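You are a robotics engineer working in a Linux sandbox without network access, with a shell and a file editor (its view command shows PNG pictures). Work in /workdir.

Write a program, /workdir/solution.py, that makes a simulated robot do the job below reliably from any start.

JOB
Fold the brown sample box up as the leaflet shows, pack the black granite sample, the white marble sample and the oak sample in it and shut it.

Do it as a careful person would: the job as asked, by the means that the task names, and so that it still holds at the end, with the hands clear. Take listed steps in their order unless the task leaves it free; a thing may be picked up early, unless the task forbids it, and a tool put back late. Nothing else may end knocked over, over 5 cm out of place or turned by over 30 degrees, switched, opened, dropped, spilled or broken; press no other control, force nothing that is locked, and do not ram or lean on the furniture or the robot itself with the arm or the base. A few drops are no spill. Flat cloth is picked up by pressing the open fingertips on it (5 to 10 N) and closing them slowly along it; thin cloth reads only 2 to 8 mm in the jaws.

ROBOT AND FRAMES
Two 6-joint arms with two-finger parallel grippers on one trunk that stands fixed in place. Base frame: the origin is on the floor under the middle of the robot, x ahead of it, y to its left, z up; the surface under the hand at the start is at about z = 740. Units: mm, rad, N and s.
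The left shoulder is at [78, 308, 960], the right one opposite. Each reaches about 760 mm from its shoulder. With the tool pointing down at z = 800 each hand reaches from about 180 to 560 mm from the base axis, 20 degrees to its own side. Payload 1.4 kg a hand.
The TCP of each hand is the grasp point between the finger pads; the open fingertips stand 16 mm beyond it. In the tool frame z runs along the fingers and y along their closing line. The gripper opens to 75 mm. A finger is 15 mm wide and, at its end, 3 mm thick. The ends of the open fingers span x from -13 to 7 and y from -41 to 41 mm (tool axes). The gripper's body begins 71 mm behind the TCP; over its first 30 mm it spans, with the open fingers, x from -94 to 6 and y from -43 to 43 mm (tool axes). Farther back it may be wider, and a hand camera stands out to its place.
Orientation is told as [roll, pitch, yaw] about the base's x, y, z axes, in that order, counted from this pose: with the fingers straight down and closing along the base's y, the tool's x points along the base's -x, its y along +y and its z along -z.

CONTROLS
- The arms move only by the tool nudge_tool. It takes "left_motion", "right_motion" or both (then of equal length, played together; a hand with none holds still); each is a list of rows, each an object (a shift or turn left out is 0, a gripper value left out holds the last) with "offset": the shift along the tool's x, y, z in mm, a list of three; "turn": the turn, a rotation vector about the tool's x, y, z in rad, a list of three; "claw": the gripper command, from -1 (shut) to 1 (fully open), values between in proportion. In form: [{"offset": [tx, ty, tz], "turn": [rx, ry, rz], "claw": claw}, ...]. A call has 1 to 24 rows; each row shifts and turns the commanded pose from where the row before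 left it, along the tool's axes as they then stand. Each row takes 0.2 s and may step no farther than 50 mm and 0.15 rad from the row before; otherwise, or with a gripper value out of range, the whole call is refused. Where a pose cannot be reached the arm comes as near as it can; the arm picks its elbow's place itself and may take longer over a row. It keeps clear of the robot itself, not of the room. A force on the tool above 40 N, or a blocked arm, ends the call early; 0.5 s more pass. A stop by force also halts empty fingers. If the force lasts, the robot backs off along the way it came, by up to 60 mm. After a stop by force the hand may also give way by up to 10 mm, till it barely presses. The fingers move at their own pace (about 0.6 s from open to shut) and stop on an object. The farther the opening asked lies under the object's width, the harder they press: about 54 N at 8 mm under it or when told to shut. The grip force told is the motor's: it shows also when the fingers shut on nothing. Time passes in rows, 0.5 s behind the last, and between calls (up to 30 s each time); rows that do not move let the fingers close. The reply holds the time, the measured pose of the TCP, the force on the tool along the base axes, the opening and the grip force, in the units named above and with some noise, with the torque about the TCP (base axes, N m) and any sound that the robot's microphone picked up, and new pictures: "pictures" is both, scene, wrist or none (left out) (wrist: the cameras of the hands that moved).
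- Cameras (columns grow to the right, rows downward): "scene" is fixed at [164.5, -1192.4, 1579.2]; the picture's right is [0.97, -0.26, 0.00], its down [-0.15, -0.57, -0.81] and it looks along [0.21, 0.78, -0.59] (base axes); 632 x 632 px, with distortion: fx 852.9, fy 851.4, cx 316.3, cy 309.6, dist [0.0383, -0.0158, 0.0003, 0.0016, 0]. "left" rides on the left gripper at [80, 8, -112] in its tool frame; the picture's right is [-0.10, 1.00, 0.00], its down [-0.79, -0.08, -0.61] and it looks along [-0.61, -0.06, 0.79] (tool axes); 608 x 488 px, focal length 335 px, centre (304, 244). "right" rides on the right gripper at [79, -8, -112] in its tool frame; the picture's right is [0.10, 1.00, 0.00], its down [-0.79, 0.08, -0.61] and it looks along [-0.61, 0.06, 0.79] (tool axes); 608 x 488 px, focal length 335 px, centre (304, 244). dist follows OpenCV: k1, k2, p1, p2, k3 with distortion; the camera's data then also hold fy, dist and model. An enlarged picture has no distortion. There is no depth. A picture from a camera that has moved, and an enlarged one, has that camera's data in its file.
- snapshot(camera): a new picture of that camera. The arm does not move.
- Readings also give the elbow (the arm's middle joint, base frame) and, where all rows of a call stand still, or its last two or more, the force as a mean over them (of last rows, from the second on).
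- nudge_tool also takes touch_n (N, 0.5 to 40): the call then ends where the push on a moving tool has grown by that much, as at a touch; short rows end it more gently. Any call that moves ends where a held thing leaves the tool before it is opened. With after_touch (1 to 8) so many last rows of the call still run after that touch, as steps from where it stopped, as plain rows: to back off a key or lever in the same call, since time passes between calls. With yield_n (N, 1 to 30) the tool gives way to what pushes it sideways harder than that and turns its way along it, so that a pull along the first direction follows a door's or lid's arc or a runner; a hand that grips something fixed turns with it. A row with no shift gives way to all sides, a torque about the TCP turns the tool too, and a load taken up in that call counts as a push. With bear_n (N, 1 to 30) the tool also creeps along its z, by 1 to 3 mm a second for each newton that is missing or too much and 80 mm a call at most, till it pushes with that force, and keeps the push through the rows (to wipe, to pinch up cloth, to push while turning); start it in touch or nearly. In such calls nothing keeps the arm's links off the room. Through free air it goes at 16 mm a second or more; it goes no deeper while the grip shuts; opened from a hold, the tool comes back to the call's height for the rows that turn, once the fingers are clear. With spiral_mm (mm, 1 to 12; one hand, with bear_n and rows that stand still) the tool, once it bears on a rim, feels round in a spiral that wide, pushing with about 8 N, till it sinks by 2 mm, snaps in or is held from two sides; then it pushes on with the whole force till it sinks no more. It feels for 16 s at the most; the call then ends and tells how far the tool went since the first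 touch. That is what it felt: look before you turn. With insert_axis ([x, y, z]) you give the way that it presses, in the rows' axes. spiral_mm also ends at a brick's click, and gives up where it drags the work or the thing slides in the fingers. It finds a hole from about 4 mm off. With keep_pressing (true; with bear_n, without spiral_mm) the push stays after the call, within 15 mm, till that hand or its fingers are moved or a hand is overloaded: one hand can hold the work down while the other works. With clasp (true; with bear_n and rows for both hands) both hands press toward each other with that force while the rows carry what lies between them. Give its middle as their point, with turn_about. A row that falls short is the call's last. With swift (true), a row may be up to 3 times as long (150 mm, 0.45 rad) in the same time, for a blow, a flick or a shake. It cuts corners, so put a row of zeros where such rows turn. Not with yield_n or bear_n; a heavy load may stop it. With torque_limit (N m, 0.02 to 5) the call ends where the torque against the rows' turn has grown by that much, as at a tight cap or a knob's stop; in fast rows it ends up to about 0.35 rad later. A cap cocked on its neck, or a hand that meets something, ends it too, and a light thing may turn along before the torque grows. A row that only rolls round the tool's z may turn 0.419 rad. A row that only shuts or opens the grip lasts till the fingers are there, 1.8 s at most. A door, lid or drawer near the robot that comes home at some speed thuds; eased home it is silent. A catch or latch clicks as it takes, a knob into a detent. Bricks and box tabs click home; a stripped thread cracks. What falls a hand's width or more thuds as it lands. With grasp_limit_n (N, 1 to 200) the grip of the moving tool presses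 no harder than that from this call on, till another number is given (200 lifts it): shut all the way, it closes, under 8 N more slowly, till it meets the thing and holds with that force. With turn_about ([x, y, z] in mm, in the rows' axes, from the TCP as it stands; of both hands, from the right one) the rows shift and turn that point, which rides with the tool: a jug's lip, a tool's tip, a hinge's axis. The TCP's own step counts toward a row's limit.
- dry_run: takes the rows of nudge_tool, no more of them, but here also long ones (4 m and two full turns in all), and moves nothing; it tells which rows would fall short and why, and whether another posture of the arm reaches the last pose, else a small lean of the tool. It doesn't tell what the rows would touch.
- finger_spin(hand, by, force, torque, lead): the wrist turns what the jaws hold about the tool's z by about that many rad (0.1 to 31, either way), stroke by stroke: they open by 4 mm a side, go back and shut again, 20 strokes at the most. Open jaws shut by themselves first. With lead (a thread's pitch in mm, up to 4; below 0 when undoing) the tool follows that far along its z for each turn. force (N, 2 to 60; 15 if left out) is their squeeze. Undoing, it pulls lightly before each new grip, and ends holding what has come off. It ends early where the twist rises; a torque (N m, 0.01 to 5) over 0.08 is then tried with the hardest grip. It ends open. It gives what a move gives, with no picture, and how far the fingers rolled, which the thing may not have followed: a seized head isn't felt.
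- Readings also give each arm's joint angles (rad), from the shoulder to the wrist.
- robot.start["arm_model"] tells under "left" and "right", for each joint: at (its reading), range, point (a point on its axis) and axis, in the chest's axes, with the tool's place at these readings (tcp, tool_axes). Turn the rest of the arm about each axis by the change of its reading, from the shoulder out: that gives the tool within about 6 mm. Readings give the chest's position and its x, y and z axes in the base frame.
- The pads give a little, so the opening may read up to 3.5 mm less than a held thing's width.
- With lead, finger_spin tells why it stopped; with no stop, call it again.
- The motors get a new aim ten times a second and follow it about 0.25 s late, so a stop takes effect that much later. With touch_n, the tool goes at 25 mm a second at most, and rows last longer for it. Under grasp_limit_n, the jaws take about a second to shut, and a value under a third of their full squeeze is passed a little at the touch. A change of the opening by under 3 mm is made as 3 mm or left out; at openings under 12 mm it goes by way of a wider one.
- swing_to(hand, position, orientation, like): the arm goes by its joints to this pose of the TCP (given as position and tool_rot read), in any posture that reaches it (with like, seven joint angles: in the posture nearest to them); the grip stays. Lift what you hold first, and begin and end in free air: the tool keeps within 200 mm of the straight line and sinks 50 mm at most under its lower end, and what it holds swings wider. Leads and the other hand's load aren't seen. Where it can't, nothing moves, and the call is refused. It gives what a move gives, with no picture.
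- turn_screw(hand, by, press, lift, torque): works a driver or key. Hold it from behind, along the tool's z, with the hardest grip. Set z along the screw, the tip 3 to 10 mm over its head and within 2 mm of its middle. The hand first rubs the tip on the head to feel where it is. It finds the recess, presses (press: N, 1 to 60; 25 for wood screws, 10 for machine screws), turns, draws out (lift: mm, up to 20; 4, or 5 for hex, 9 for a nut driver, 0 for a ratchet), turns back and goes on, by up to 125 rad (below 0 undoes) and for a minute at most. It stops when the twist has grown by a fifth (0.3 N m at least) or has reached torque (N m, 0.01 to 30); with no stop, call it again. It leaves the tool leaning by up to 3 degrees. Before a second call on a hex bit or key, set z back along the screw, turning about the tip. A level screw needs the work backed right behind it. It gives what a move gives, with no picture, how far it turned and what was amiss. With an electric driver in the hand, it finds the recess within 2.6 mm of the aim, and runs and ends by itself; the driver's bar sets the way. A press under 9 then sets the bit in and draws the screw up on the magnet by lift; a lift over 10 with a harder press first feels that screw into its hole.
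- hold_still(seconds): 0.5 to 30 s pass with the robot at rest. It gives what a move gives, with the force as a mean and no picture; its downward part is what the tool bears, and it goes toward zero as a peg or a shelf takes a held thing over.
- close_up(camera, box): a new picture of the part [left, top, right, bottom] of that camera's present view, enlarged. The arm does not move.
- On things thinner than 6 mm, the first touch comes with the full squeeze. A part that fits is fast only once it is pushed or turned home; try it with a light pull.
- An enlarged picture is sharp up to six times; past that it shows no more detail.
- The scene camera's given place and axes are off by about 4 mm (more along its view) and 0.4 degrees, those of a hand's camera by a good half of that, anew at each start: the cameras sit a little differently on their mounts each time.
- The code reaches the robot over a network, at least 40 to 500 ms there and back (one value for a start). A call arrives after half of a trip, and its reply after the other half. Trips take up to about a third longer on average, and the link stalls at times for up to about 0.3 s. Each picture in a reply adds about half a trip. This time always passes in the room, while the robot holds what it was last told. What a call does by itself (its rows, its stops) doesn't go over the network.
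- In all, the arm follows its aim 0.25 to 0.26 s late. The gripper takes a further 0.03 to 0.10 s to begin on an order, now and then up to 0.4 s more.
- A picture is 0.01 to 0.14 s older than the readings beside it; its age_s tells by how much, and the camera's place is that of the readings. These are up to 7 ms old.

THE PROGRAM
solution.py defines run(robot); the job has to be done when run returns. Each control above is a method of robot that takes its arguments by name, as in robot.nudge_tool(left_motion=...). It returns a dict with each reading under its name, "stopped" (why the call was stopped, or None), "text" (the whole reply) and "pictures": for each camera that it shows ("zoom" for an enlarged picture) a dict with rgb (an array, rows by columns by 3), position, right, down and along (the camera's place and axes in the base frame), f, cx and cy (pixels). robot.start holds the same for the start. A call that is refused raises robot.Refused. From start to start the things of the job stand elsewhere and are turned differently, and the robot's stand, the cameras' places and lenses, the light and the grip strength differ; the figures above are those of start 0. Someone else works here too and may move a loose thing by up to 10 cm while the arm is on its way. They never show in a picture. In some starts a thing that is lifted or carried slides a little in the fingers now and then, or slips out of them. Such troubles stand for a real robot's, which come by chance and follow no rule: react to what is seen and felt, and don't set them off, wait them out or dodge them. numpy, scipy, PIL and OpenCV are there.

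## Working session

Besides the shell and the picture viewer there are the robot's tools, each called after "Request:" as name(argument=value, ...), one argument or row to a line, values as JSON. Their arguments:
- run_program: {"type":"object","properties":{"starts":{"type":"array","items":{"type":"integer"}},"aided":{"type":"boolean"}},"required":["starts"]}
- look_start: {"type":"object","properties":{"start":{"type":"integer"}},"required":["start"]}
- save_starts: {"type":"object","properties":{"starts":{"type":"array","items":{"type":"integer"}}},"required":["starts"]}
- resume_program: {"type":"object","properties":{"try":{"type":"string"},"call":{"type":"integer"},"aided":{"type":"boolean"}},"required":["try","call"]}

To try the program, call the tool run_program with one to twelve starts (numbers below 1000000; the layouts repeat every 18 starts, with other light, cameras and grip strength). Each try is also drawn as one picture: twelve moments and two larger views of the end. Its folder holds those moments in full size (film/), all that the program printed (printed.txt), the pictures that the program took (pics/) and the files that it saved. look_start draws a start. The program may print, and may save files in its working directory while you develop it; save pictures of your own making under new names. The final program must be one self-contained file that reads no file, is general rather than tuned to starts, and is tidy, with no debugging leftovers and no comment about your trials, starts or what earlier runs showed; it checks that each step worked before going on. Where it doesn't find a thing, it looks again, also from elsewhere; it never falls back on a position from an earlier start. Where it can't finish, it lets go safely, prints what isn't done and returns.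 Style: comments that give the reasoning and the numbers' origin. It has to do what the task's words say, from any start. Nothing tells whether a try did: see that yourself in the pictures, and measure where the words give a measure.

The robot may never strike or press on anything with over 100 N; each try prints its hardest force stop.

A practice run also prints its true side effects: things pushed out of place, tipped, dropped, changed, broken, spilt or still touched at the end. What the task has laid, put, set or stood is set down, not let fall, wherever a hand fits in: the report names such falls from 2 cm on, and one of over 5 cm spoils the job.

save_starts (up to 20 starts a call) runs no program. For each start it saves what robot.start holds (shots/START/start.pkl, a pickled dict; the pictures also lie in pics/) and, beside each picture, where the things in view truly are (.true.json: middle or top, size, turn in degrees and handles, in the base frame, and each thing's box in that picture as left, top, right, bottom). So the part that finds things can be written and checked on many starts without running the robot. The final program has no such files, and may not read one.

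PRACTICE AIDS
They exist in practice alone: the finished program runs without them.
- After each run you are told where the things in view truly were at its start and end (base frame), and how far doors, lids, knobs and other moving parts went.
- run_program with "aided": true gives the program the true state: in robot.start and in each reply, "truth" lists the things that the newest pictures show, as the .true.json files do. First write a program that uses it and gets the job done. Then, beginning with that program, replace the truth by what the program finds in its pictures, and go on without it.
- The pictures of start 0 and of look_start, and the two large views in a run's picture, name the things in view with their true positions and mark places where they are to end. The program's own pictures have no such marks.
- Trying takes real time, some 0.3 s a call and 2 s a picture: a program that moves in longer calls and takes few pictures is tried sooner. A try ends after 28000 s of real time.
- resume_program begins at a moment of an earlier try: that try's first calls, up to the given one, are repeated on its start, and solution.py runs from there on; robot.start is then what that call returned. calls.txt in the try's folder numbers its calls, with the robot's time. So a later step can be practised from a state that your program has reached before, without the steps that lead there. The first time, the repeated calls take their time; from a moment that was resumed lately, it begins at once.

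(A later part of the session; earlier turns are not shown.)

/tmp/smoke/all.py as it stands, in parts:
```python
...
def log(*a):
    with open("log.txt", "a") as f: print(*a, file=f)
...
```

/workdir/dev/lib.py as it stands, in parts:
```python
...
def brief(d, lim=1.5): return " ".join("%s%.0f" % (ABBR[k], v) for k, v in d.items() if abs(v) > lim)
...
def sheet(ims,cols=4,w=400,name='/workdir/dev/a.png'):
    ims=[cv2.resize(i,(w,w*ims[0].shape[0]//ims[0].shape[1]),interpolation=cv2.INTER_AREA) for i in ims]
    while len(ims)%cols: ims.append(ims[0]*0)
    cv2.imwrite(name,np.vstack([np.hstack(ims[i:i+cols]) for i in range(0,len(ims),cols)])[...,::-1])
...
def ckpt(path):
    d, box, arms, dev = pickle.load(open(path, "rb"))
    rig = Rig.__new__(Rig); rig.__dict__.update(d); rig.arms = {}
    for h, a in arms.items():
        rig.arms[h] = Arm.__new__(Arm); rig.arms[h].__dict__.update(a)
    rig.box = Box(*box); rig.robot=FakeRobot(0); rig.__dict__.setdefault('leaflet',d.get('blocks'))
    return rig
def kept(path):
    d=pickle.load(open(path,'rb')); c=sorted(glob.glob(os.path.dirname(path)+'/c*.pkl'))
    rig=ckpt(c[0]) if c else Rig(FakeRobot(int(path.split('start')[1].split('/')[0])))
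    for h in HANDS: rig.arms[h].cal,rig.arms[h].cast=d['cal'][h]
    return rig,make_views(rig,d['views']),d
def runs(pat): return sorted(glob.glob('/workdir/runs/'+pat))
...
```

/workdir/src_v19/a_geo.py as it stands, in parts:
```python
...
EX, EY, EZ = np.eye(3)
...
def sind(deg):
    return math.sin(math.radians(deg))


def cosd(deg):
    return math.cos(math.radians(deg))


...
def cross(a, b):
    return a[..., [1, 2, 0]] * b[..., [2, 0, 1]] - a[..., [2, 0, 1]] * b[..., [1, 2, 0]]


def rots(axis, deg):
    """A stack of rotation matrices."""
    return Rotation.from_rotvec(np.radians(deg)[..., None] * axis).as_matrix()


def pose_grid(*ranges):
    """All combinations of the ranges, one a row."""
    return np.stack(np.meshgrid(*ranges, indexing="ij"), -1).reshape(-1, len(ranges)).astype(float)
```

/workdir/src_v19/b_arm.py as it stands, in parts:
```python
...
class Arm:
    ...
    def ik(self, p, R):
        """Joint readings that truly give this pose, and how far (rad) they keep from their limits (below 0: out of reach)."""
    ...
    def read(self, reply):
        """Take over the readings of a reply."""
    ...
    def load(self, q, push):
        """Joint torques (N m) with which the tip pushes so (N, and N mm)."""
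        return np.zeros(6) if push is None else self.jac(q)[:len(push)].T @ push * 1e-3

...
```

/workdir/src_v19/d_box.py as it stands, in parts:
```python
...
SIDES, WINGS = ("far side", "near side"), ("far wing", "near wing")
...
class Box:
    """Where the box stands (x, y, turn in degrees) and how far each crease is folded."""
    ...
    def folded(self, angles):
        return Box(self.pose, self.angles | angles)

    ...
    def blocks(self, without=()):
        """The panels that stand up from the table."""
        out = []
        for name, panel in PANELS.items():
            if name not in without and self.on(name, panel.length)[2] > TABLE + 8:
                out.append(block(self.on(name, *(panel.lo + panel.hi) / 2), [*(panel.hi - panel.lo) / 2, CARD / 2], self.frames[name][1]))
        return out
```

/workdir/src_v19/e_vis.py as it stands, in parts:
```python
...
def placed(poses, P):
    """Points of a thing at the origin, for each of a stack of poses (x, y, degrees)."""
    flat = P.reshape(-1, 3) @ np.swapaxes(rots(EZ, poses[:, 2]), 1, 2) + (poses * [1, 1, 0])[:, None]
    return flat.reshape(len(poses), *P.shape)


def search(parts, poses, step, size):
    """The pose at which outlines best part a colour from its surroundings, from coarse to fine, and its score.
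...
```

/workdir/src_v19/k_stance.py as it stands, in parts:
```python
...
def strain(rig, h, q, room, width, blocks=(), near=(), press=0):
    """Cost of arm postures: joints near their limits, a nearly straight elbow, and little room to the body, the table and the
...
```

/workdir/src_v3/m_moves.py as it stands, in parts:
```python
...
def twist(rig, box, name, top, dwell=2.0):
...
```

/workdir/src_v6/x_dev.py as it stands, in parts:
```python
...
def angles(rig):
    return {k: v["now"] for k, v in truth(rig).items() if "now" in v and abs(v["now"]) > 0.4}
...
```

```bash
cd /workdir && find . -iname "*leaf*" | head; find runs -name "*zoom*" | head; sed -n 465,680p runs/080_start109/log.txt | cut -c1-190
```

```text
runs/059_start16/pics/291_zoom.json
runs/059_start16/pics/285_zoom.png
runs/059_start16/pics/283_zoom.json
runs/059_start16/pics/311_zoom.png
runs/059_start16/pics/302_zoom.png
runs/059_start16/pics/280_zoom.json
runs/059_start16/pics/288_zoom.json
runs/059_start16/pics/285_zoom.json
runs/059_start16/pics/302_zoom.json
runs/059_start16/pics/280_zoom.png
STEP inspection call 509 t1009 
     511 t1013  r(-20,-156,103.2) e(-1,-2,-2) w75.1 g0 F-0  box(-3,-0,-0)^0
     514 t1015  l(23,-50,103.2) e(1,2,-2) w74.5 g0 F-2  box(-3,-0,-0)^0
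  look 515 rl [0.95, 0.98] [ 336.9 -116.1    7.8] fbe84 nbe87 fw88 nw94 | err [ 1.9  0.8 -0.1]  cpu1.0
STEP back wall call 515 t1015 
    stance right 30
    stance right 26
  site [ 336.9 -116.1    7.8] [336.9 -16.1   7.8] [503, 0] [0, 0, 0]
    choose left 0 ('near side', 1, -30, 0, 1)
     517 t1024  l(-92,29,76.1) e(1,-1,-0) w39.7 g0 F-2 
    glance l [-2.5  0.7  0.2] 0.8
     519 t1025  l(-92,35,21.3) e(0,5,-0) w39.7 g0 F2 
     520 t1030  l(-91,33,18.8) e(1,3,-3) w2.6 g23 F2 
     521 t1033  l(-77,130,20.0) e(-2,2,-2) w2.6 g22 F-2  box(11,96,-0)^0
     522 t1035  l(-77,130,20.0) e(-2,2,-2) w40.6 g0 F-2  box(11,96,-0)^0
     523 t1036  l(-74,127,73.8) e(1,-1,-1) w40.6 g0 F-3  box(11,96,-0)^0
     526 t1040  r(-46,-157,172.1) e(0,-2,-1) w75.1 g0 F-0  box(-5,-2,0)^0
  look 527 lr [0.96, 0.98] [333.8 -19.    7.9]  | err [ 1.8 -0.1  0. ]  cpu0.5
STEP back wall call 527 t1040 
    stance right 26
     529 t1042  l(28,22,74.8) e(-2,2,-1) w60.6 g0 F-1 
     531 t1045  r(1,-310,76.2) e(1,-1,-1) w49.9 g0 F0 
    glance r [ 2.4  0.4 -0.4] 0.87
     533 t1048  l(25,21,12.7) e(-2,1,-0) w60.6 g0 F3  box(-4,0,0)^0
     534 t1049  l(27,20,5.0) e(-1,-0,3) w60.3 g0 F5  box(-4,0,0)^0
     535 t1051  l(27,20,5.7) e(1,-0,2) w60.3 g0 F20  box(-4,0,0)^0
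     536 t1052  r(-2,-310,19.0) e(-2,-0,-2) w49.9 g0 F2  box(-4,0,0)^0
     537 t1055  r(0,-295,14.6) e(0,-7,-2) w8.4 g6 F-1 flap46 box(-4,0,0)^0
     538 t1059  r(1,-279,20.4) e(1,1,5) w2.6 g13 F2 flap93 box(-4,0,0)^0
     539 t1064  r(-0,-198,177.7) e(-0,-5,-1) w2.6 g13 F-4 back43 lid12 flap49 box(-4,0,0)^0
     540 t1066  r(1,-278,79.2) e(1,-3,-4) w2.6 g13 F0 lid0 flap53 box(-4,0,0)^0
     541 t1068  r(3,-277,80.2) e(3,-3,-3) w45.5 g0 F1 flap49 box(-4,0,0)^0
     542 t1069  r(1,-290,121.8) e(1,-2,1) w45.5 g0 F-3 back16 box(-4,-1,0)^0
     543 t1070  r(-2,-342,53.3) e(-3,-3,-5) w0.0 g41 F1  box(-4,-1,0)^0
     544 t1075  r(0,-111,175.2) e(0,-71,2) w0.0 g42 F-3 lid12 fbe88 box(-4,-1,0)^0
     545 t1079  r(2,-50,172.3) e(2,-10,-1) w0.0 g42 F-0 back90 lid14 flap38 fbe90 box(-3,-1,0)^0
     546 t1082  r(-1,-234,98.1) e(-1,-2,-3) w0.0 g41 F1 lid0 fbe85 box(-3,-1,0)^0
     547 t1083  r(5,-278,108.3) e(5,-1,-3) w0.0 g42 F0 back40 box(-3,-1,0)^0
     548 t1085  l(28,17,77.4) e(1,-3,2) w60.6 g0 F-3  box(-3,-1,0)^0
     551 t1089  r(-51,-186,240.0) e(1,-0,1) w75.1 g0 F-3  box(-3,-1,0)^0
  look 552 lr [0.96, 0.99] [335.6 -16.4   7.8] back35 lid5 flap36 | err [ 2.6  3.5 -0. ] back-4 lid5 cpu1.5
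STEP black sample call 552 t1089 
    choose left 64 (1, -40, -40, 1, 1)
     554 t1094  l(342,159,90.3) e(-2,1,-2) w75.1 g0 F-0  box(-3,-3,0)^0
  sample black [657.2 181.5 123.5] ([646.0, 200.0, 762.0], 123.0)
     556 t1096  l(346,156,43.2) e(0,4,-2) w75.1 g0 F0  box(-3,-3,0)^0
     557 t1099  l(348,154,18.2) e(3,2,11) w75.1 g0 F5  box(-3,-3,0)^0
     558 t1100  l(346,154,21.1) e(0,1,-1) w75.1 g0 F-5  box(-3,-3,0)^0
     559 t1102  l(344,154,20.8) e(-2,2,-1) w60.0 g54 F0  box(-3,-3,0)^0
     560 t1104  l(339,151,72.2) e(-6,-1,-13) w60.0 g54 F-4  box(-3,-3,0)^0
     562 t1107  l(212,62,68.5) e(-8,5,-11) w60.0 g54 F-2  box(-3,-3,0)^0
  FAKE DROP 58.00845002057277
     563 t1108  l(217,58,78.6) e(-3,1,-1) w69.0 g0 F-0  box(-3,-3,0)^0
     564 t1110  l(217,58,78.9) e(-3,0,-1) w0.0 g42 F-1  box(-3,-3,0)^0
     565 t1111  l(217,58,81.8) e(-3,1,-3) w0.0 g42 F-4  box(-3,-3,0)^0
  FAILED Failed('it has slipped out of the jaws') ['do_step', 'pack', 'set_down', 'holding']
     569 t1114  r(-38,-130,138.6) e(-2,-1,-4) w75.1 g0 F2  box(-3,-3,0)^0
     572 t1119  l(9,53,119.8) e(-2,2,-1) w74.8 g0 F-0  box(-3,-3,0)^0
     575 t1123  l(-31,48,198.6) e(-2,-2,3) w74.8 g0 F-3  box(-3,-3,0)^0
     578 t1127  r(0,-58,108.7) e(1,-2,-3) w75.1 g0 F-0  box(-3,-3,0)^0
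  look 579 lrrllr [0.8, 0.99, 0.94, 0.98, 0.97, 0.92] [334.5 -17.4   8.2]  | err [1.5 2.5 0.3] lid5 back-4 cpu7.8
STEP black sample call 579 t1127 setbacks 1
     581 t1132  l(148,133,188.6) e(-2,1,-1) w74.8 g0 F-2 
     584 t1136  r(-113,-348,159.6) e(3,1,-0) w75.1 g0 F1 
     586 t1141  l(172,25,110.2) e(-2,2,-0) w74.8 g0 F-3 
     589 t1146  l(93,48,96.8) e(41,-9,-38) w74.8 g0 F-1 
     590 t1150  l(51,60,132.5) e(-1,3,-2) w74.8 g0 F-2 
  fallen black (array([229.1,  50.5,  20.5]), array([547.1,  75.1, 760.5]), array([ 0.1, 34.7])) ([543.0, 77.0, 760.0], 26) cpu2.7
     593 t1158  l(116,89,90.1) e(-128,-23,-32) w74.8 g0 F-2 
     594 t1163  l(242,114,119.3) e(-2,1,-3) w74.8 g0 F0 
     597 t1168  l(202,83,113.3) e(93,49,-8) w74.8 g0 F0 
     598 t1172  l(165,78,103.5) e(56,44,-18) w74.8 g0 F2 
     599 t1176  l(108,39,117.7) e(-1,5,-4) w74.8 g0 F2 
  fallen black (array([231. ,  51. ,  17.1]), array([548.9,  75.9, 757.1]), array([ 0.2, 23. ])) ([543.0, 77.0, 760.0], 26) cpu4.5
    choose left 64 (1, -30, -40, 1, 1)
     602 t1186  l(228,55,95.7) e(-3,4,-2) w74.8 g0 F-1 
     603 t1187  l(226,55,62.6) e(-5,4,-6) w74.8 g0 F2 
     604 t1190  l(229,52,14.4) e(-2,1,1) w74.8 g0 F3 
     605 t1191  l(228,52,14.1) e(-3,1,-4) w74.8 g0 F-3 
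     606 t1193  l(228,52,16.0) e(-3,1,-2) w59.7 g53 F-0 
     607 t1195  l(225,53,78.5) e(-6,2,-10) w59.7 g54 F-6 
     609 t1198  l(32,30,74.5) e(-6,6,-9) w59.7 g54 F-3 
     610 t1200  l(37,14,15.4) e(-1,-10,10) w59.7 g54 F6  box(-1,-15,-0)^0
     611 t1202  l(37,14,11.8) e(-1,-10,7) w69.6 g0 F3  box(-1,-15,-0)^0
     612 t1204  l(36,16,119.5) e(-2,-8,10) w69.6 g0 F-3  box(-1,-15,-0)^0
  sample black None ([359.0, 10.0, 753.0], 7.0)
    glance l [ 4.7 -2.9 -0.6] 0.91
STEP black sample call 614 t1204 setbacks 2
     616 t1210  l(-44,11,221.2) e(-1,-0,-1) w74.8 g0 F-2  box(-5,-11,0)^0
     619 t1216  l(-76,48,169.5) e(-1,31,36) w74.8 g0 F1  box(-5,-11,0)^0
     620 t1220  l(-79,15,134.5) e(-4,-2,1) w74.8 g0 F1  box(-5,-11,0)^0
     623 t1227  l(-119,124,223.3) e(-2,-2,1) w74.8 g0 F1  box(-5,-11,0)^0
  fallen black (array([35.1, 17.6, 10.6]), array([364.7,  11.7, 750.6]), array([0.9, 0.3])) ([359.0, 10.0, 753.0], 0) cpu2.7
     626 t1234  l(-31,69,219.5) e(-4,-1,-2) w74.8 g0 F-3  box(-5,-11,0)^0
     629 t1239  l(20,124,168.7) e(-5,-1,-1) w74.8 g0 F3  box(-5,-11,0)^0
  fallen black (array([33. , 18. , 11.6]), array([362.6,  11.9, 751.6]), array([1.6, 1.7])) ([359.0, 10.0, 753.0], 0) cpu4.0
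    choose left 4 (0, 0, 0, -1, -1)
     632 t1248  l(32,21,88.7) e(-1,3,-1) w74.8 g0 F-1  box(-5,-11,0)^0
     633 t1249  l(30,22,57.1) e(-3,4,-2) w74.8 g0 F3  box(-5,-11,0)^0
     634 t1252  l(33,14,8.1) e(0,-4,4) w74.8 g0 F2  box(-5,-11,0)^0
     635 t1253  l(31,16,11.1) e(-2,-2,-1) w74.8 g0 F-3  box(-5,-10,0)^0
     636 t1255  l(31,17,11.7) e(-2,-1,-0) w49.6 g54 F1  box(-5,-11,0)^0
     637 t1257  l(32,16,80.7) e(-1,-2,-5) w49.6 g54 F-4  box(-5,-11,0)^0
     639 t1258  l(32,21,78.3) e(-6,-3,-2) w49.6 g54 F-2  box(-5,-11,0)^0
     640 t1260  l(35,28,11.7) e(-3,4,11) w49.6 g54 F7  box(-5,-11,0)^0
     641 t1262  l(38,25,6.0) e(0,1,5) w59.4 g0 F4 back38 box(-4,-8,0)^0
     642 t1264  l(40,25,112.9) e(2,1,3) w59.4 g0 F-3  box(-4,-8,0)^0
  sample black [379.2  14.1   7. ] ([361.0, 22.0, 753.0], 9.0)
    glance l [ 2.  -4.5  0.1] 0.9
STEP white sample call 644 t1264 
    choose left 40 (1, -30, -30, 1, 1)
     646 t1268  l(261,140,92.8) e(-3,4,2) w75.1 g0 F-0  box(-6,-3,0)^0
  sample white [581.8 145.2 116.5] ([572.0, 158.0, 762.0], 116.0)
     648 t1270  l(259,142,45.6) e(-1,5,1) w75.1 g0 F3  box(-6,-3,0)^0
     649 t1272  l(261,137,13.2) e(1,1,7) w75.1 g0 F6  box(-6,-3,0)^0
     650 t1273  l(260,138,18.2) e(-1,2,1) w75.1 g0 F-3  box(-6,-3,0)^0
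     651 t1275  l(260,138,20.3) e(-1,1,3) w59.7 g54 F-0  box(-6,-3,0)^0
     652 t1277  l(258,139,78.4) e(-3,2,-7) w59.7 g54 F-6  box(-6,-3,0)^0
     654 t1280  l(99,48,78.4) e(137,24,-2) w59.7 g54 F-2  box(-6,-3,0)^0
     655 t1284  l(-41,29,76.0) e(-3,5,-4) w59.7 g54 F-3  box(-6,-3,0)^0
     656 t1286  l(-39,24,12.4) e(-1,-0,8) w59.7 g53 F15  box(-6,-3,0)^0
     657 t1287  l(-36,19,6.6) e(2,-5,2) w69.6 g0 F3  box(-6,-3,0)^0
     658 t1290  l(-37,18,114.4) e(1,-6,4) w69.6 g0 F-3  box(-6,-3,0)^0
  sample white [300.4 -14.3   7. ] ([290.0, -1.0, 753.0], 7.0)
    glance l [-2.5 -0.3 -0.1] 0.89
STEP oak sample call 660 t1290 
    choose left 10 (0, 20, 20, -1, -1)
     662 t1293  l(186,110,89.2) e(0,2,-1) w74.8 g0 F-1  box(-3,-3,0)^0
  sample oak [506.  111.5 120. ] ([495.0, 122.0, 762.0], 122.0)
     664 t1295  l(182,113,44.5) e(-2,-1,1) w74.8 g0 F2  box(-3,-3,0)^0
     665 t1298  l(181,112,12.3) e(-2,-1,7) w74.5 g0 F6  box(-3,-3,0)^0
     666 t1299  l(183,111,17.7) e(-0,-2,1) w74.8 g0 F-4  box(-3,-3,0)^0
     667 t1300  l(183,111,17.7) e(-1,-2,1) w49.0 g53 F0  box(-3,-3,0)^0
     668 t1302  l(183,111,83.9) e(-1,-2,-1) w49.0 g54 F-4  box(-3,-3,0)^0
     670 t1306  l(-3,-42,80.5) e(-3,-1,0) w49.0 g54 F-1  box(-3,-3,0)^0
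     671 t1309  l(-0,-41,9.1) e(-0,0,6) w49.0 g54 F7  box(-3,-3,0)^0
     672 t1310  l(0,-41,4.1) e(0,-0,1) w58.9 g0 F4  box(-3,-3,0)^0
     673 t1312  l(1,-44,107.8) e(1,-3,-2) w58.9 g0 F-3  box(-3,-3,0)^0
  sample oak [344.2 -68.4  10.5] ([333.0, -58.0, 753.0], 9.0)
    glance l [ 2.9 -3.2  0.3] 0.68
STEP lid call 675 t1312 
    choose right 0 (0, -1)
    choose left 0 (0, 1)
     677 t1316  l(-4,158,72.8) e(-4,-1,1) w75.1 g0 F-1  box(-6,0,0)^0
     679 t1319  r(-1,-284,101.8) e(-1,-0,-2) w0.0 g37 F1  box(-6,0,0)^0
    glance l [-1.3  1.7 -0. ] 0.98
     681 t1325  r(-2,4,83.8) e(-2,-3,1) w0.0 g37 F4 back90 lid67 box(-5,-2,0)^0
     682 t1326  l(-2,146,55.8) e(-2,2,-1) w75.1 g0 F2  box(-5,-2,0)^0
     683 t1328  l(-3,128,47.1) e(-3,5,-3) w74.8 g0 F1 r(-0,5,84.9) e(-0,-1,-1) w0.0 g37 F-1 flap55 box(-5,-2,0)^0
     684 t1330  l(-3,113,41.8) e(-3,7,-4) w74.8 g0 F1 r(-1,4,88.7) e(-1,-1,-0) w0.0 g37 F-1 back88 flap82 box(-5,-2,0)^0
     685 t1332  l(-3,110,42.2) e(-3,5,-3) w74.8 g0 F0 r(-1,4,89.9) e(-1,-1,1) w0.0 g37 F-1 flap86 box(-5,-2,0)^0
     686 t1333  l(-3,109,42.2) e(-3,4,-3) w74.8 g0 F0 r(-1,4,89.9) e(-1,-1,1) w0.0 g37 F-1  box(-5,-2,0)^0
     687 t1334  l(-3,108,42.4) e(-3,3,-3) w74.8 g0 F1 r(-2,4,90.3) e(-1,-1,1) w0.0 g37 F-0 flap89 box(-5,-2,0)^0
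     688 t1335  l(-3,107,42.5) e(-3,1,-3) w74.5 g0 F0 r(-1,3,91.0) e(-1,-1,2) w0.0 g37 F-0 lid66 flap90 box(-5,-2,0)^0
     689 t1337  l(-2,104,27.5) e(-2,0,-2) w74.8 g0 F1 r(-1,6,83.6) e(-1,-2,4) w0.0 g37 F6 back89 lid69 flap100 box(-5,-2,0)^0
     690 t1339  r(0,9,76.8) e(0,-2,3) w0.0 g37 F9 back90 lid72 flap104 box(-5,-2,0)^0
     691 t1340  r(1,8,68.2) e(1,-3,-4) w0.0 g38 F7 back88 lid80 box(-5,-2,0)^0
     692 t1342  l(1,143,70.4) e(2,-4,3) w75.1 g0 F-2 r(2,16,49.7) e(2,2,-1) w0.0 g37 F5 lid92 flap88 box(-4,0,0)^0
     693 t1355 hold_ r(2,17,49.3) e(2,3,-1) w0.0 g38 F4  box(-4,0,0)^0
     694 t1358  r(2,-87,177.3) e(2,-2,-2) w0.0 g37 F-1 fbe89 box(-4,0,0)^0
     695 t1360  r(-0,-161,157.4) e(0,-1,-2) w0.0 g37 F-1  box(-4,0,0)^0
     697 t1362  l(-1,144,76.3) e(0,-3,1) w75.1 g0 F-3  box(-4,0,0)^0
     699 t1364  l(-25,59,254.6) e(2,-0,2) w75.1 g0 F-3  box(-4,0,0)^0
  look 700 ll [0.98, 0.97] [335.3 -21.9   8. ] back88 lid85 flap95 | err [-0.7  5.   0.1] lid-7 flap7 fbe-6 cpu1.9
     702 t1369  l(-13,404,161.8) e(-4,-3,2) w75.1 g0 F1  box(0,-5,-0)^0
     704 t1372  r(-112,-345,159.8) e(3,0,-0) w0.0 g38 F1  box(0,-5,-0)^0
DONE
END real 2768 sim 1372 cpu 105
```

View /workdir/start0/pics/000_scene.png

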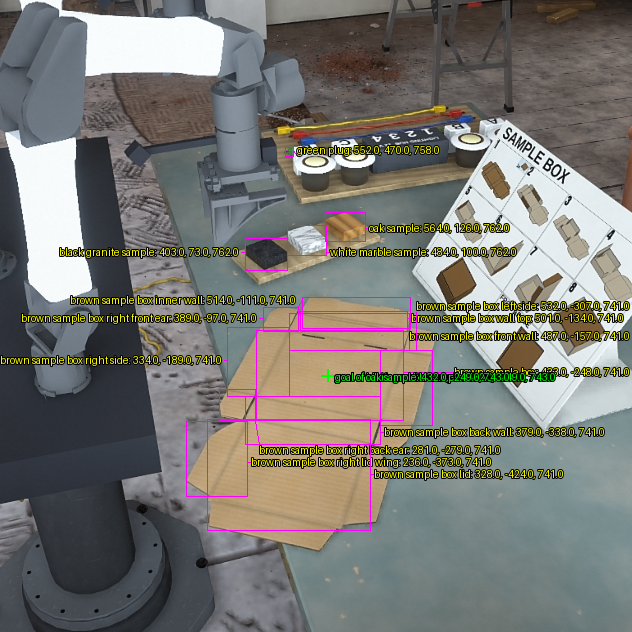

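```bash
cd /workdir && cat > dev/lf.py <<'E'
exec(open('/workdir/dev/lib.py').read())
rig,views,d=kept(glob.glob('/workdir/runs/080_start109/v*_survey.pkl')[0])
ims=[]
for r in ['080_start109','080_start116','080_start115']:
    d=pickle.load(open(glob.glob('/workdir/runs/%s/v*_survey.pkl'%r)[0],'rb'))
    best=sorted(d['views'],key=lambda v:-(cv2.imdecode(v['png'],1).min(2)>190).sum())[:2]
    ims+=[cv2.imdecode(v['png'],1) for v in best]
sheet(ims,3,608)
E
python3 dev/lf.py
```

```text
(no output)
```

View /workdir/dev/a.png

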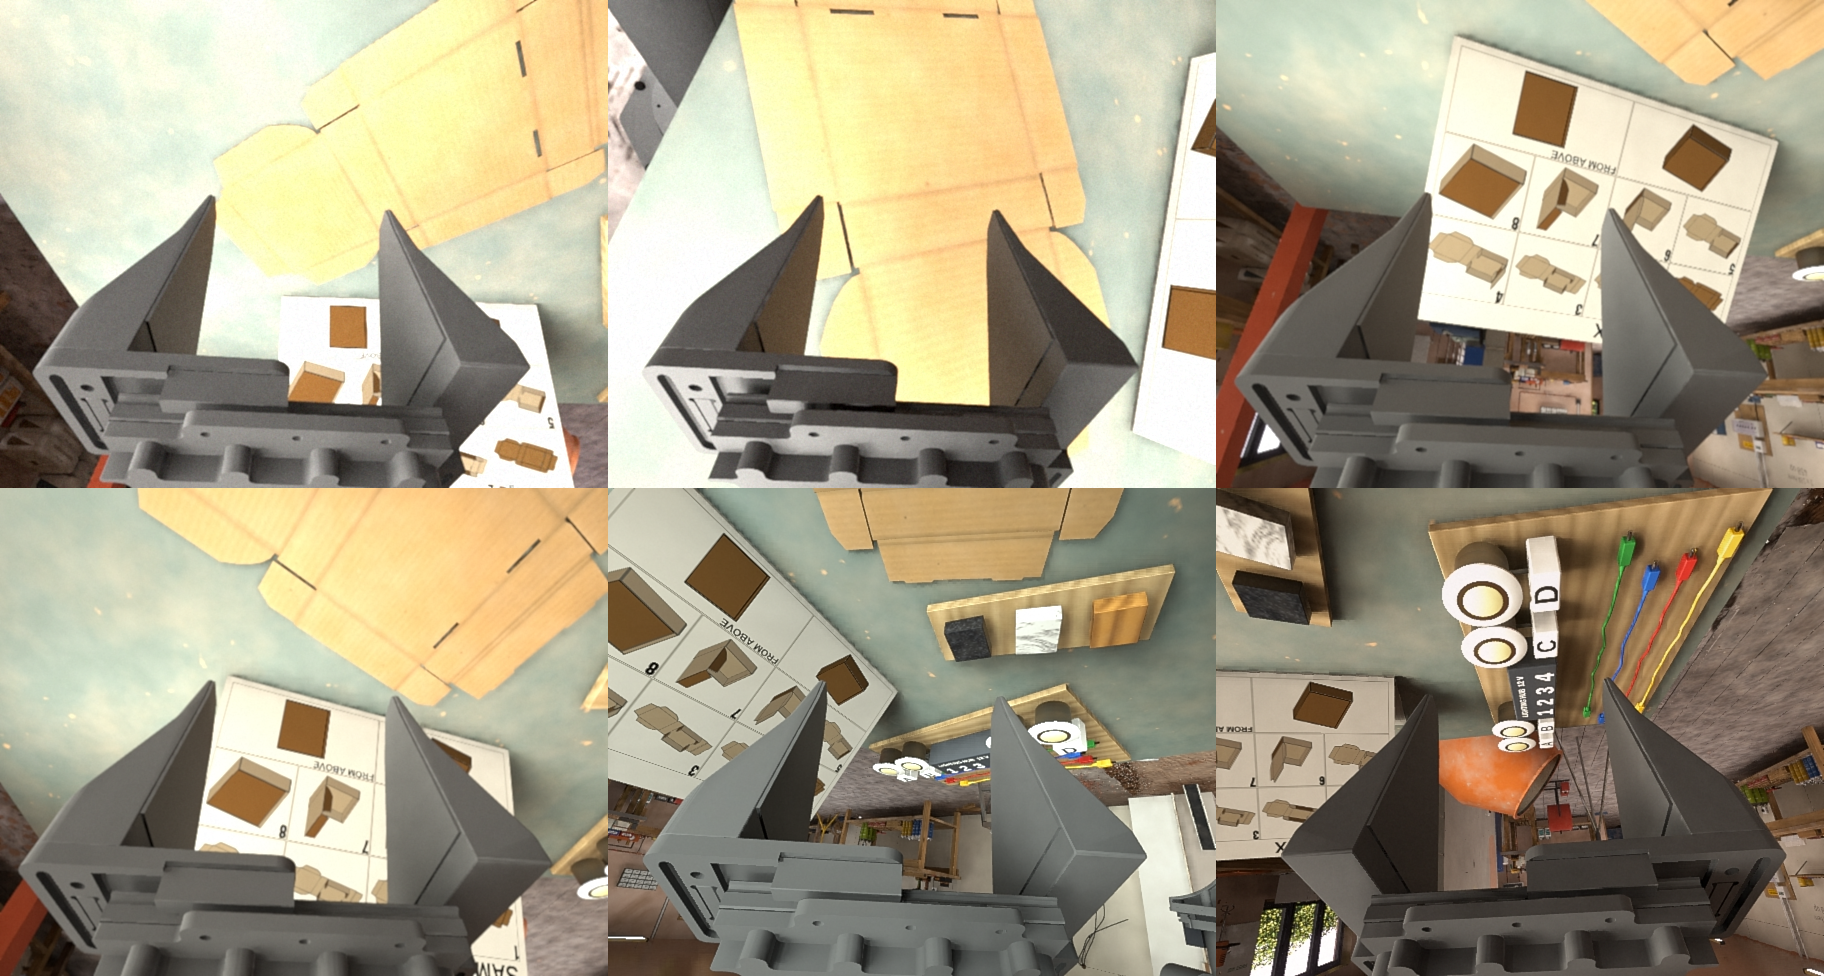

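```bash
cd /workdir
cat > dev/tw.py <<'E'
exec(open('/workdir/dev/lib.py').read())
import re
def ck(run,what='black sample'):
    n=[int(re.search(r'call (\d+)',l)[1]) for l in open(run+'/log.txt') if l.startswith('STEP '+what)]
    return ckpt(run+'/c%04d.pkl'%n[0]),n[0]
def wing_grip(b,name,straight,tau):
    o,Rp=b.frames[name]; u,w=Rp[:,0],Rp[:,2]; t=b.frames['lid'][1][:,0]
    z=-(cosd(tau)*t+sind(tau)*u); x=straight*(sind(tau)*t-cosd(tau)*u)
    return o+(21+6.4*cosd(tau))*u+(77-34-6.4*sind(tau))*t, np.c_[x,cross(z,x),z]
if __name__=='__main__':
  rig,_=ck(runs('080_*')[0]); print(np.degrees(rig.arms['right'].lim).T)
  for run in runs('080_*'):
    rig,n=ck(run); box=rig.box.folded({'far wing':0,'near wing':0,'flap':28})
    print(run[-3:],n,box.pose,brief({k:box.angles[k] for k in('back','lid')}))
    if run!=runs('080_*')[1] and run!=runs('080_*')[2]: continue
    for name in WINGS:
        for straight,taus in((1,(10,20,30,45)),(-1,(50,65,80))):
            for tau in taus:
                for beta in (38,55,75):
                    cs=[]
                    for a in range(0,151,15):
                        b=box.folded({'back':beta,'lid':0,name:a}); q,room=rig.arms['right'].ik(*wing_grip(b,name,straight,tau))
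                        cs.append(strain(rig,'right',q,room,3,(),b.blocks(['flap'])))
                    print(name,straight,tau,beta,' '.join('%4d'%min(999,c) for c in cs))
E
python3 dev/tw.py; grep -h -B30 "STEP lid" runs/07[3679]*/log.txt runs/080*/log.txt >/dev/null; python3 - <<'E'
import glob,pickle,re
out=[]
for run in sorted(glob.glob('/workdir/runs/0[78]*')):
    try: L=open(run+'/log.txt').read()
    except: continue
    n=re.findall(r'STEP lid call (\d+)',L)
    if n:
        T=pickle.load(open(run+'/c%04d.pkl'%int(n[0]),'rb'))[3][2]
        try: out.append((min(T['left lid wing']['now'],T['right lid wing']['now']),T['left lid wing']['now'],T['right lid wing']['now'],T['lid flap']['now'],T['back wall']['now'],T['lid']['now'],len(n)))
        except Exception as e: print(e)
for o in sorted(out)[:14]: print(o)
print(T['lid flap'],T['left lid wing'],T['lid'])
E
```

```text
[[-148.   -88.    25.8  -88.     2.  -118. ]
 [ 173.   118.   175.    88.   178.   118. ]]
108 668 [368.6 -71.    0.1] back39 lid5
109 552 [335.6 -16.4   7.8] back35 lid5
far wing 1 10 38  999  999  589  169   24    0    0   18  386  999  999
far wing 1 10 55  796  621  337   69   11    0    0    0    6  358  999
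far wing 1 10 75  999  999  999  898  256   40    0    0    0    6  396
far wing 1 20 38  999  999  999  781   67    0    0    0   51  565  999
far wing 1 20 55  999  999  999  999  180    1    0    0    0   63  727
far wing 1 20 75  999  999  999  999  999  410   27    0    0    0  200
far wing 1 30 38  999  999  999  999  368    0    0    0    0  161  753
far wing 1 30 55  999  999  999  999  815   46    0    0    0   19  434
far wing 1 30 75  999  999  999  999  999  999  128    0    0    0   63
far wing 1 45 38  999  999  999  999  999   29    0    0    0    6  205
far wing 1 45 55  999  999  999  999  999  448    0    0    0    0  102
far wing 1 45 75  999  999  999  999  999  999  767   10    0    0   36
far wing -1 50 38  999  999  999  999  588   15    0    0    0    0    0
far wing -1 50 55  999  999  999  999  999  288    0    0    0    0    0
far wing -1 50 75  999  999  999  999  999  999  652   31    0    0    0
far wing -1 65 38  999  999  999  999  999   66    0    0    0    0    0
far wing -1 65 55  999  999  999  999  999  936   56    0    0    0    0
far wing -1 65 75  999  999  999  999  999  999  999  372    0    0    0
far wing -1 80 38  999  999  999  999  999  469    6    0    0    0    0
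far wing -1 80 55  999  999  999  999  999  999  461   52    0    0    0
far wing -1 80 75  999  999  999  999  999  999  999  999  317    0    0
near wing 1 10 38  999  999  999  999  835   90    0    0    0    0    0
near wing 1 10 55  999  999  961  109    0    0    0    0    0    0    0
near wing 1 10 75  999  324    0    0    0    0    0    0    0    0    0
near wing 1 20 38  999  999  999  995  167    0    0    0    0    0    0
near wing 1 20 55  999  999  337    0    0    0    0    0    0    0    0
near wing 1 20 75  865   44    0    0    0    0    0    0    0    5   16
near wing 1 30 38  999  999  999  244    0    0    0    0    0    0   34
near wing 1 30 55  999  999   10    0    0    0    0    0    0    1   35
near wing 1 30 75  495    0    0    0    0    0    0   12   46   96  189
near wing 1 45 38  999  999  999   55    0    0    0    0    0   32  251
near wing 1 45 55  999  999   20    0    0    0    0    0   23  117  393
near wing 1 45 75  100    0    0    0    0    0   39  215  488  702  836
near wing -1 50 38  999  607   66    0    0    0    0    0   11   57  288
near wing -1 50 55  497   66    0    0    0    0   64  385  675  929  999
near wing -1 50 75    0    0    0    0  222  719  999  999  999  999  999
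near wing -1 65 38  999  999  994   46    0    0    0   29   65  250  688
near wing -1 65 55  999  899   20    0   37  283  574  796  974  999  999
near wing -1 65 75  424  108    8  434  968  999  999  999  999  999  999
near wing -1 80 38  999  999  999   59    0   48  142  281  387  614  999
near wing -1 80 55  999  999  547  519  800  999  999  999  999  999  999
near wing -1 80 75  999  999  999  999  999  999  999  999  999  999  999
111 587 [323.9 -31.8  10.4] back40 lid4
far wing 1 10 38  999  999  999  484   91   16    0   76  712  999  999
far wing 1 10 55  999  956  551  216   40    0    0    0   53  656  999
far wing 1 10 75  999  999  999  624  238   41    0    0    0   47  656
far wing 1 20 38  999  999  999  999  294   15    0    9  279  905  999
far wing 1 20 55  999  999  999  999  291   20    0    0    5  330  999
far wing 1 20 75  999  999  999  999  999  319   24    0    0   13  457
far wing 1 30 38  999  999  999  999  547   22    0    0   43  480  999
far wing 1 30 55  999  999  999  999  795   56    0    0    0   65  729
far wing 1 30 75  999  999  999  999  999  884   63    0    0    0  294
far wing 1 45 38  999  999  999  999  999   44    0    0    0   54  508
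far wing 1 45 55  999  999  999  999  999  395    0    0    0   10  374
far wing 1 45 75  999  999  999  999  999  999  502    0    0    0  130
far wing -1 50 38  999  999  999  999  714   34    0    0    0    0    0
far wing -1 50 55  999  999  999  999  999  301    0    0    0    0    0
far wing -1 50 75  999  999  999  999  999  999  505    2    0    0    0
far wing -1 65 38  999  999  999  999  999   99    0    0    0    0    7
far wing -1 65 55  999  999  999  999  999  834   30    0    0    0    6
far wing -1 65 75  999  999  999  999  999  999  999  111    0    0    5
far wing -1 80 38  999  999  999  999  999  431    0    0    0    0    1
far wing -1 80 55  999  999  999  999  999  999  300    2    0    0    0
far wing -1 80 75  999  999  999  999  999  999  999  876   45    0    0
near wing 1 10 38  636  999  999  999  999  562   36    0    0    0    0
near wing 1 10 55  999  999  999  658   36    0    0    0    0    0    0
near wing 1 10 75  999  747   42    0    0    0    0    0    0    0    0
near wing 1 20 38  984  999  999  999  727   57    0    0    0    0   30
near wing 1 20 55  999  999  999   68    0    0    0    0    0    0    5
near wing 1 20 75  999  320    0    0    0    0    0    0    0   17   30
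near wing 1 30 38  999  999  999  951  102    0    0    0    0   17   67
near wing 1 30 55  999  999  343    0    0    0    0    0    0   22   58
near wing 1 30 75  999   37    0    0    0    0    0   15   50  131  245
near wing 1 45 38  999  999  999  232    0    0    0    0    0   54  392
near wing 1 45 55  999  999  313    0    0    0    0    0   33  188  481
near wing 1 45 75  984    0    0    0    0    0   33  176  455  681  839
near wing -1 50 38  854  830  440    0    0    0    0    0    0   62  429
near wing -1 50 55  861  413    0    0    0    0    7   83  406  688  943
near wing -1 50 75  173    0    0    0   43  449  871  999  999  999  999
near wing -1 65 38  999  999  828   53    0    0    0    0   31  335  798
near wing -1 65 55  999  999  188    0    0   42  261  527  741  920  999
near wing -1 65 75  483  133    9  118  704  999  999  999  999  999  999
near wing -1 80 38  999  999  999  343    0    0   20   54  148  659  999
near wing -1 80 55  999  999  655  170  396  679  859  985  999  999  999
near wing -1 80 75  999  999  999  999  999  999  999  999  999  999  999
112 549 [361.5   6.6   0.9] back37 lid4
114 697 [ 355.1 -103.5   -1.1] back38 lid7
115 701 [ 301.3 -110.1   -0.4] back38 lid7
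116 707 [347.  -78.1   0.5] back37 lid3
117 588 [357.8 -41.8   1.6] back38 lid7
119 538 [319.7 -35.9   6.5] back35 lid9
123 523 [319.7 -46.   11. ] back37 lid4
124 550 [337.4 -49.9   7.7] back38 lid7
125 592 [404.4  50.4   1.7] back38 lid6
(81.7, 88.7, 81.7, 49.2, 40.2, 4.5, 6)
(83.6, 95.4, 83.6, 49.7, 39.2, 3.4, 1)
(83.7, 86.6, 83.7, 38.4, 39.7, 0.2, 1)
(84.6, 86.5, 84.6, 47.6, 40.1, 3.9, 1)
(84.8, 96.1, 84.8, 49.2, 35.5, 3.0, 1)
(85.1, 88.3, 85.1, 49.4, 40.4, 3.1, 1)
(85.7, 96.1, 85.7, 39.3, 39.3, -0.0, 1)
(85.9, 93.1, 85.9, 48.9, 40.0, 2.2, 1)
(86.2, 86.2, 91.7, 37.9, 39.7, 0.1, 1)
(86.3, 86.3, 86.3, 49.2, 40.4, 5.2, 1)
(86.5, 96.0, 86.5, 48.5, 39.8, 0.2, 1)
(86.6, 92.4, 86.6, 48.9, 39.0, 2.3, 1)
(86.7, 86.7, 87.3, 40.9, 39.6, 0.1, 1)
(87.3, 87.3, 92.2, 46.2, 39.9, 3.6, 1)
{'name': 'brown sample box lid flap', 'centre': [407.0, -175.0, 894.0], 'handles': [[407.0, -175.0, 906.0]], 'moves': 'turns', 'axis': [-1.0, -0.03, 0.0], 'pivot': [407.0, -176.0, 875.0], 'now': 48.9, 'shut_open': [90.0, 0.0]} {'name': 'brown sample box left lid wing', 'centre': [491.0, -107.0, 839.0], 'handles': [[491.0, -106.0, 855.0]], 'moves': 'turns', 'axis': [0.02, -0.74, 0.67], 'pivot': [493.0, -117.0, 823.0], 'now': 93.1, 'shut_open': [90.0, 0.0]} {'name': 'brown sample box lid', 'centre': [406.0, -119.0, 823.0], 'moves': 'turns', 'axis': [-1.0, -0.03, 0.0], 'pivot': [404.0, -63.0, 772.0], 'now': 2.2, 'shut_open': [90.0, 0.0]}
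```

```bash
cd /workdir && cat > dev/tw2.py <<'E'
__name__='x'
exec(open('/workdir/dev/tw.py').read())
rig,_=ck(runs('080_*')[1]); rig.leaflet=[]
for a in rig.arms.values(): a.cal=0*a.cal
arm=rig.arms['right']
poses=pose_grid((300,340,380,420),(-200,-120,-40,40),(-20,-8,5))
import functools
@functools.lru_cache(None)
def cost(name,s,tau,beta,a,back=0):
    p,R=wing_grip(Box([0,0,0],{'back':beta,name:a}),name,s,tau); p=p-back*R[:,2]
    P=placed(poses,p[None])[:,0]; Rs=rots(EZ,poses[:,2])@R
    q,room=arm.ik(P,Rs); return strain(rig,'right',q,room,3)
for name in WINGS:
  for rest in (0,55):
    print(name,'rest',rest)
    best=[(-1e9,)]*len(poses)
    for s,taus in((1,(-15,-8,0,10,20,30,45)),(-1,(45,55,65,80))):
      for tau in taus:
        for da in (0,15,25,35,45):
          for db in (0,12,24):
            c0=np.max([cost(name,s,tau,38+db,rest+da),cost(name,s,tau,38+db,rest+da,30)],0)
            for b1 in (38,50,62,74):
              for a1 in (90,100,110,120,135,150):
                c=np.max([c0,cost(name,s,tau,b1,a1),cost(name,s,tau,(38+db+b1)/2,round((rest+da+a1)/10)*5)],0)
                own=max(0,math.hypot(da,db)-20)*1.5+0.2*db+0.1*(b1-38)+(0.3 if rest==0 else 2)*(150-a1)+2*max(0,(a1-110)/2-(tau if s>0 else tau-40))
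                for i in range(len(poses)):
                    if -(c[i]+own)>best[i][0]: best[i]=(-(c[i]+own),s,tau,da,db,b1,a1)
    for i in range(0,len(poses),3):
        print(poses[i,:2],' | '.join('%4d %2d t%3d da%2d db%2d b%2d a%3d'%(-b[0],*b[1:]) for b in best[i:i+3]))
E
python3 dev/tw2.py
```

```text
far wing rest 0
[ 300. -200.]   18  1 t  0 da 0 db12 b74 a110 |   23  1 t -8 da 0 db12 b62 a 90 |   32  1 t -8 da 0 db24 b74 a 90
[ 300. -120.]   13  1 t 10 da 0 db12 b62 a120 |   16  1 t  0 da 0 db12 b62 a110 |   22  1 t -8 da 0 db12 b62 a 90
[300. -40.]    1  1 t 20 da15 db 0 b50 a150 |   11  1 t 10 da15 db 0 b50 a120 |   16  1 t  0 da 0 db12 b62 a110
[300.  40.]    1  1 t 20 da 0 db 0 b50 a150 |    8  1 t 20 da15 db 0 b50 a150 |   13  1 t  0 da 0 db 0 b50 a110
[ 340. -200.]   20  1 t -8 da 0 db 0 b62 a 90 |   30  1 t -8 da 0 db12 b62 a 90 |   42  1 t-15 da 0 db24 b74 a 90
[ 340. -120.]   13  1 t 10 da15 db12 b62 a120 |   16  1 t  0 da 0 db12 b62 a110 |   30  1 t-15 da 0 db 0 b62 a 90
[340. -40.]    8  1 t 20 da25 db 0 b50 a150 |   13  1 t  0 da 0 db 0 b50 a110 |   19  1 t -8 da 0 db 0 b50 a 90
[340.  40.]    1  1 t 20 da 0 db 0 b50 a150 |    9  1 t 10 da 0 db 0 b38 a120 |   13  1 t  0 da 0 db 0 b50 a110
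[ 380. -200.]   20  1 t -8 da 0 db 0 b50 a 90 |   31  1 t -8 da 0 db24 b62 a 90 |   77  1 t-15 da 0 db24 b74 a 90
[ 380. -120.]   13  1 t  0 da 0 db 0 b50 a110 |   19  1 t -8 da 0 db 0 b50 a 90 |   34  1 t-15 da 0 db12 b74 a 90
[380. -40.]    9  1 t 10 da 0 db 0 b38 a120 |   13  1 t  0 da 0 db 0 b50 a110 |   23  1 t -8 da15 db12 b50 a 90
[380.  40.]    0  1 t 20 da 0 db 0 b38 a150 |    9  1 t 10 da 0 db 0 b38 a120 |   18  1 t -8 da 0 db 0 b38 a 90
[ 420. -200.]   19  1 t -8 da 0 db 0 b50 a 90 |   36  1 t-15 da 0 db12 b74 a 90 |  818  1 t-15 da 0 db24 b74 a 90
[ 420. -120.]   13  1 t  0 da 0 db 0 b50 a110 |   21  1 t -8 da 0 db12 b50 a 90 |   84  1 t-15 da 0 db24 b74 a 90
[420. -40.]    9  1 t 10 da 0 db 0 b38 a120 |   16  1 t  0 da15 db 0 b50 a110 |   39  1 t-15 da 0 db12 b62 a 90
[420.  40.]    0  1 t 20 da15 db 0 b38 a150 |   12  1 t  0 da 0 db 0 b38 a110 |   28  1 t-15 da 0 db 0 b38 a 90
far wing rest 55
[ 300. -200.]   10  1 t 45 da15 db 0 b74 a150 |    7 -1 t 65 da25 db 0 b38 a150 |    7 -1 t 65 da25 db 0 b38 a150
[ 300. -120.]    2  1 t 30 da15 db 0 b62 a150 |    8  1 t 45 da15 db 0 b74 a150 |    7 -1 t 65 da25 db 0 b38 a150
[300. -40.]    1  1 t 20 da 0 db 0 b50 a150 |    1  1 t 45 da15 db 0 b50 a150 |   12 -1 t 65 da25 db 0 b38 a150
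[300.  40.]    0  1 t 45 da 0 db 0 b38 a150 |    0  1 t 30 da 0 db 0 b38 a150 |    3  1 t 30 da15 db 0 b74 a150
[ 340. -200.]    9 -1 t 65 da25 db 0 b62 a150 |    7 -1 t 65 da25 db 0 b38 a150 |    7 -1 t 80 da25 db 0 b38 a150
[ 340. -120.]    1  1 t 45 da15 db 0 b50 a150 |    7 -1 t 65 da25 db 0 b38 a150 |   21 -1 t 65 da25 db 0 b38 a150
[340. -40.]    1  1 t 20 da 0 db 0 b50 a150 |    3  1 t 30 da15 db 0 b74 a150 |   22 -1 t 65 da35 db 0 b38 a150
[340.  40.]    0  1 t 30 da 0 db 0 b38 a150 |    0  1 t 30 da15 db 0 b38 a150 |   23  1 t 30 da25 db 0 b74 a150
[ 380. -200.]    7 -1 t 65 da25 db 0 b38 a150 |   22 -1 t 65 da35 db 0 b38 a150 |   22 -1 t 65 da35 db 0 b38 a150
[ 380. -120.]    3  1 t 30 da15 db 0 b74 a150 |   21 -1 t 55 da25 db 0 b38 a150 |   22 -1 t 65 da35 db 0 b38 a150
[380. -40.]    0  1 t 30 da 0 db 0 b38 a150 |    9  1 t 45 da25 db 0 b62 a150 |   22 -1 t 65 da35 db 0 b38 a150
[380.  40.]    0  1 t 20 da 0 db 0 b38 a150 |    0  1 t 30 da15 db 0 b38 a150 |   32 -1 t 55 da35 db 0 b38 a150
[ 420. -200.]   22 -1 t 65 da35 db 0 b38 a150 |   22 -1 t 65 da35 db 0 b38 a150 |   22 -1 t 80 da35 db 0 b38 a150
[ 420. -120.]    9  1 t 45 da25 db 0 b62 a150 |   22 -1 t 65 da35 db 0 b38 a150 |   22 -1 t 80 da35 db 0 b38 a150
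[420. -40.]    0  1 t 30 da15 db 0 b38 a150 |   23 -1 t 65 da35 db 0 b38 a150 |   37 -1 t 65 da45 db 0 b38 a150
[420.  40.]    0  1 t 20 da 0 db 0 b38 a150 |    3  1 t 20 da15 db 0 b74 a150 |   37 -1 t 65 da45 db 0 b38 a150
near wing rest 0
[ 300. -200.]  639 -1 t 45 da25 db 0 b38 a135 |  147  1 t 10 da 0 db12 b74 a150 |   11 -1 t 45 da15 db12 b38 a120
[ 300. -120.]   50  1 t 45 da35 db24 b50 a150 |  303  1 t 45 da45 db24 b38 a150 |  151  1 t  0 da 0 db12 b74 a150
[300. -40.]   14  1 t 30 da 0 db24 b62 a150 |   22  1 t 45 da15 db24 b38 a150 |   38  1 t 20 da35 db24 b38 a150
[300.  40.]   12  1 t 20 da 0 db24 b50 a150 |   10  1 t 20 da 0 db24 b38 a150 |   17  1 t 20 da15 db24 b38 a150
[ 340. -200.]  458  1 t 30 da45 db24 b38 a150 |   67  1 t 10 da 0 db12 b74 a150 |   11 -1 t 45 da15 db12 b38 a120
[ 340. -120.]   38  1 t 45 da35 db24 b38 a150 |   51  1 t 20 da45 db24 b38 a150 |   60 -1 t 45 da45 db24 b38 a120
[340. -40.]   10  1 t 30 da 0 db24 b38 a150 |   17  1 t 20 da15 db24 b38 a150 |   33  1 t 30 da25 db24 b38 a135
[340.  40.]   10  1 t 30 da 0 db24 b38 a150 |   10  1 t 20 da 0 db24 b38 a150 |   17  1 t 30 da15 db24 b38 a150
[ 380. -200.]   51  1 t 20 da45 db24 b38 a150 |   60 -1 t 45 da45 db24 b38 a120 |   14 -1 t 45 da15 db12 b50 a120
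[ 380. -120.]   26  1 t 20 da25 db24 b38 a150 |   35 -1 t 45 da25 db24 b38 a120 |   29 -1 t 45 da15 db 0 b38 a120
[380. -40.]   10  1 t 20 da 0 db24 b38 a150 |   17  1 t 20 da15 db24 b38 a150 |   26 -1 t 45 da15 db24 b38 a120
[380.  40.]    2  1 t 20 da15 db12 b38 a150 |   10  1 t 30 da 0 db24 b38 a150 |   25 -1 t 45 da 0 db24 b38 a100
[ 420. -200.]   35 -1 t 45 da25 db24 b38 a120 |   29 -1 t 45 da15 db 0 b38 a120 |   12 -1 t 45 da15 db 0 b38 a110
[ 420. -120.]   17  1 t 20 da15 db24 b38 a150 |   34 -1 t 45 da15 db24 b38 a120 |   12 -1 t 45 da15 db 0 b38 a110
[420. -40.]   10  1 t 20 da 0 db24 b38 a150 |   17  1 t 30 da15 db24 b38 a150 |    9 -1 t 45 da15 db 0 b38 a120
[420.  40.]    2  1 t 20 da15 db12 b38 a150 |    2  1 t 20 da15 db12 b38 a150 |   17 -1 t 45 da15 db12 b38 a100
near wing rest 55
[ 300. -200.]   41  1 t 45 da25 db24 b50 a150 |   30  1 t 20 da25 db24 b50 a150 |   42  1 t 20 da35 db24 b74 a150
[ 300. -120.]   12  1 t 30 da 0 db24 b50 a150 |   17  1 t 20 da15 db24 b38 a150 |   18  1 t 20 da15 db24 b50 a150
[300. -40.]   10  1 t 45 da15 db12 b50 a150 |    2  1 t 20 da15 db12 b38 a150 |    0  1 t 30 da15 db 0 b38 a150
[300.  40.]    3  1 t 20 da15 db12 b50 a150 |    2  1 t 20 da 0 db12 b38 a150 |    0  1 t 20 da 0 db 0 b38 a150
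[ 340. -200.]   13  1 t 20 da25 db12 b38 a150 |   19  1 t 20 da15 db24 b62 a150 |   45  1 t 20 da35 db24 b74 a150
[ 340. -120.]    2  1 t 45 da15 db12 b38 a150 |    2  1 t 20 da15 db12 b38 a150 |   19  1 t 20 da15 db24 b62 a150
[340. -40.]    2  1 t 30 da 0 db12 b38 a150 |    0  1 t 20 da15 db 0 b38 a150 |    2  1 t 20 da15 db12 b38 a150
[340.  40.]    2  1 t 30 da 0 db12 b38 a150 |    0  1 t 20 da 0 db 0 b38 a150 |    0  1 t 20 da 0 db 0 b38 a150
[ 380. -200.]    3  1 t 20 da15 db12 b38 a150 |   24  1 t 20 da15 db24 b74 a150 |   61 -1 t 65 da 0 db 0 b38 a120
[ 380. -120.]    0  1 t 20 da15 db 0 b38 a150 |    2  1 t 20 da15 db12 b38 a150 |   41  1 t 20 da15 db24 b62 a150
[380. -40.]    0  1 t 20 da15 db 0 b38 a150 |    0  1 t 20 da 0 db 0 b38 a150 |    3  1 t 20 da15 db12 b50 a150
[380.  40.]    0  1 t 20 da 0 db 0 b38 a150 |    0  1 t 20 da 0 db 0 b38 a150 |    0  1 t 20 da 0 db 0 b38 a150
[ 420. -200.]    3  1 t 20 da15 db12 b50 a150 |   48  1 t 20 da15 db24 b62 a150 |   76  1 t 10 da45 db24 b74 a150
[ 420. -120.]    0  1 t 20 da15 db 0 b38 a150 |    3  1 t 20 da15 db12 b50 a150 |   49  1 t 10 da25 db24 b62 a150
[420. -40.]    0  1 t 20 da 0 db 0 b38 a150 |    0  1 t 20 da 0 db 0 b38 a150 |   33  1 t 20 da15 db12 b50 a135
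[420.  40.]    0  1 t 20 da 0 db 0 b38 a150 |    0  1 t 20 da 0 db 0 b38 a150 |    3  1 t 20 da15 db 0 b38 a150
```

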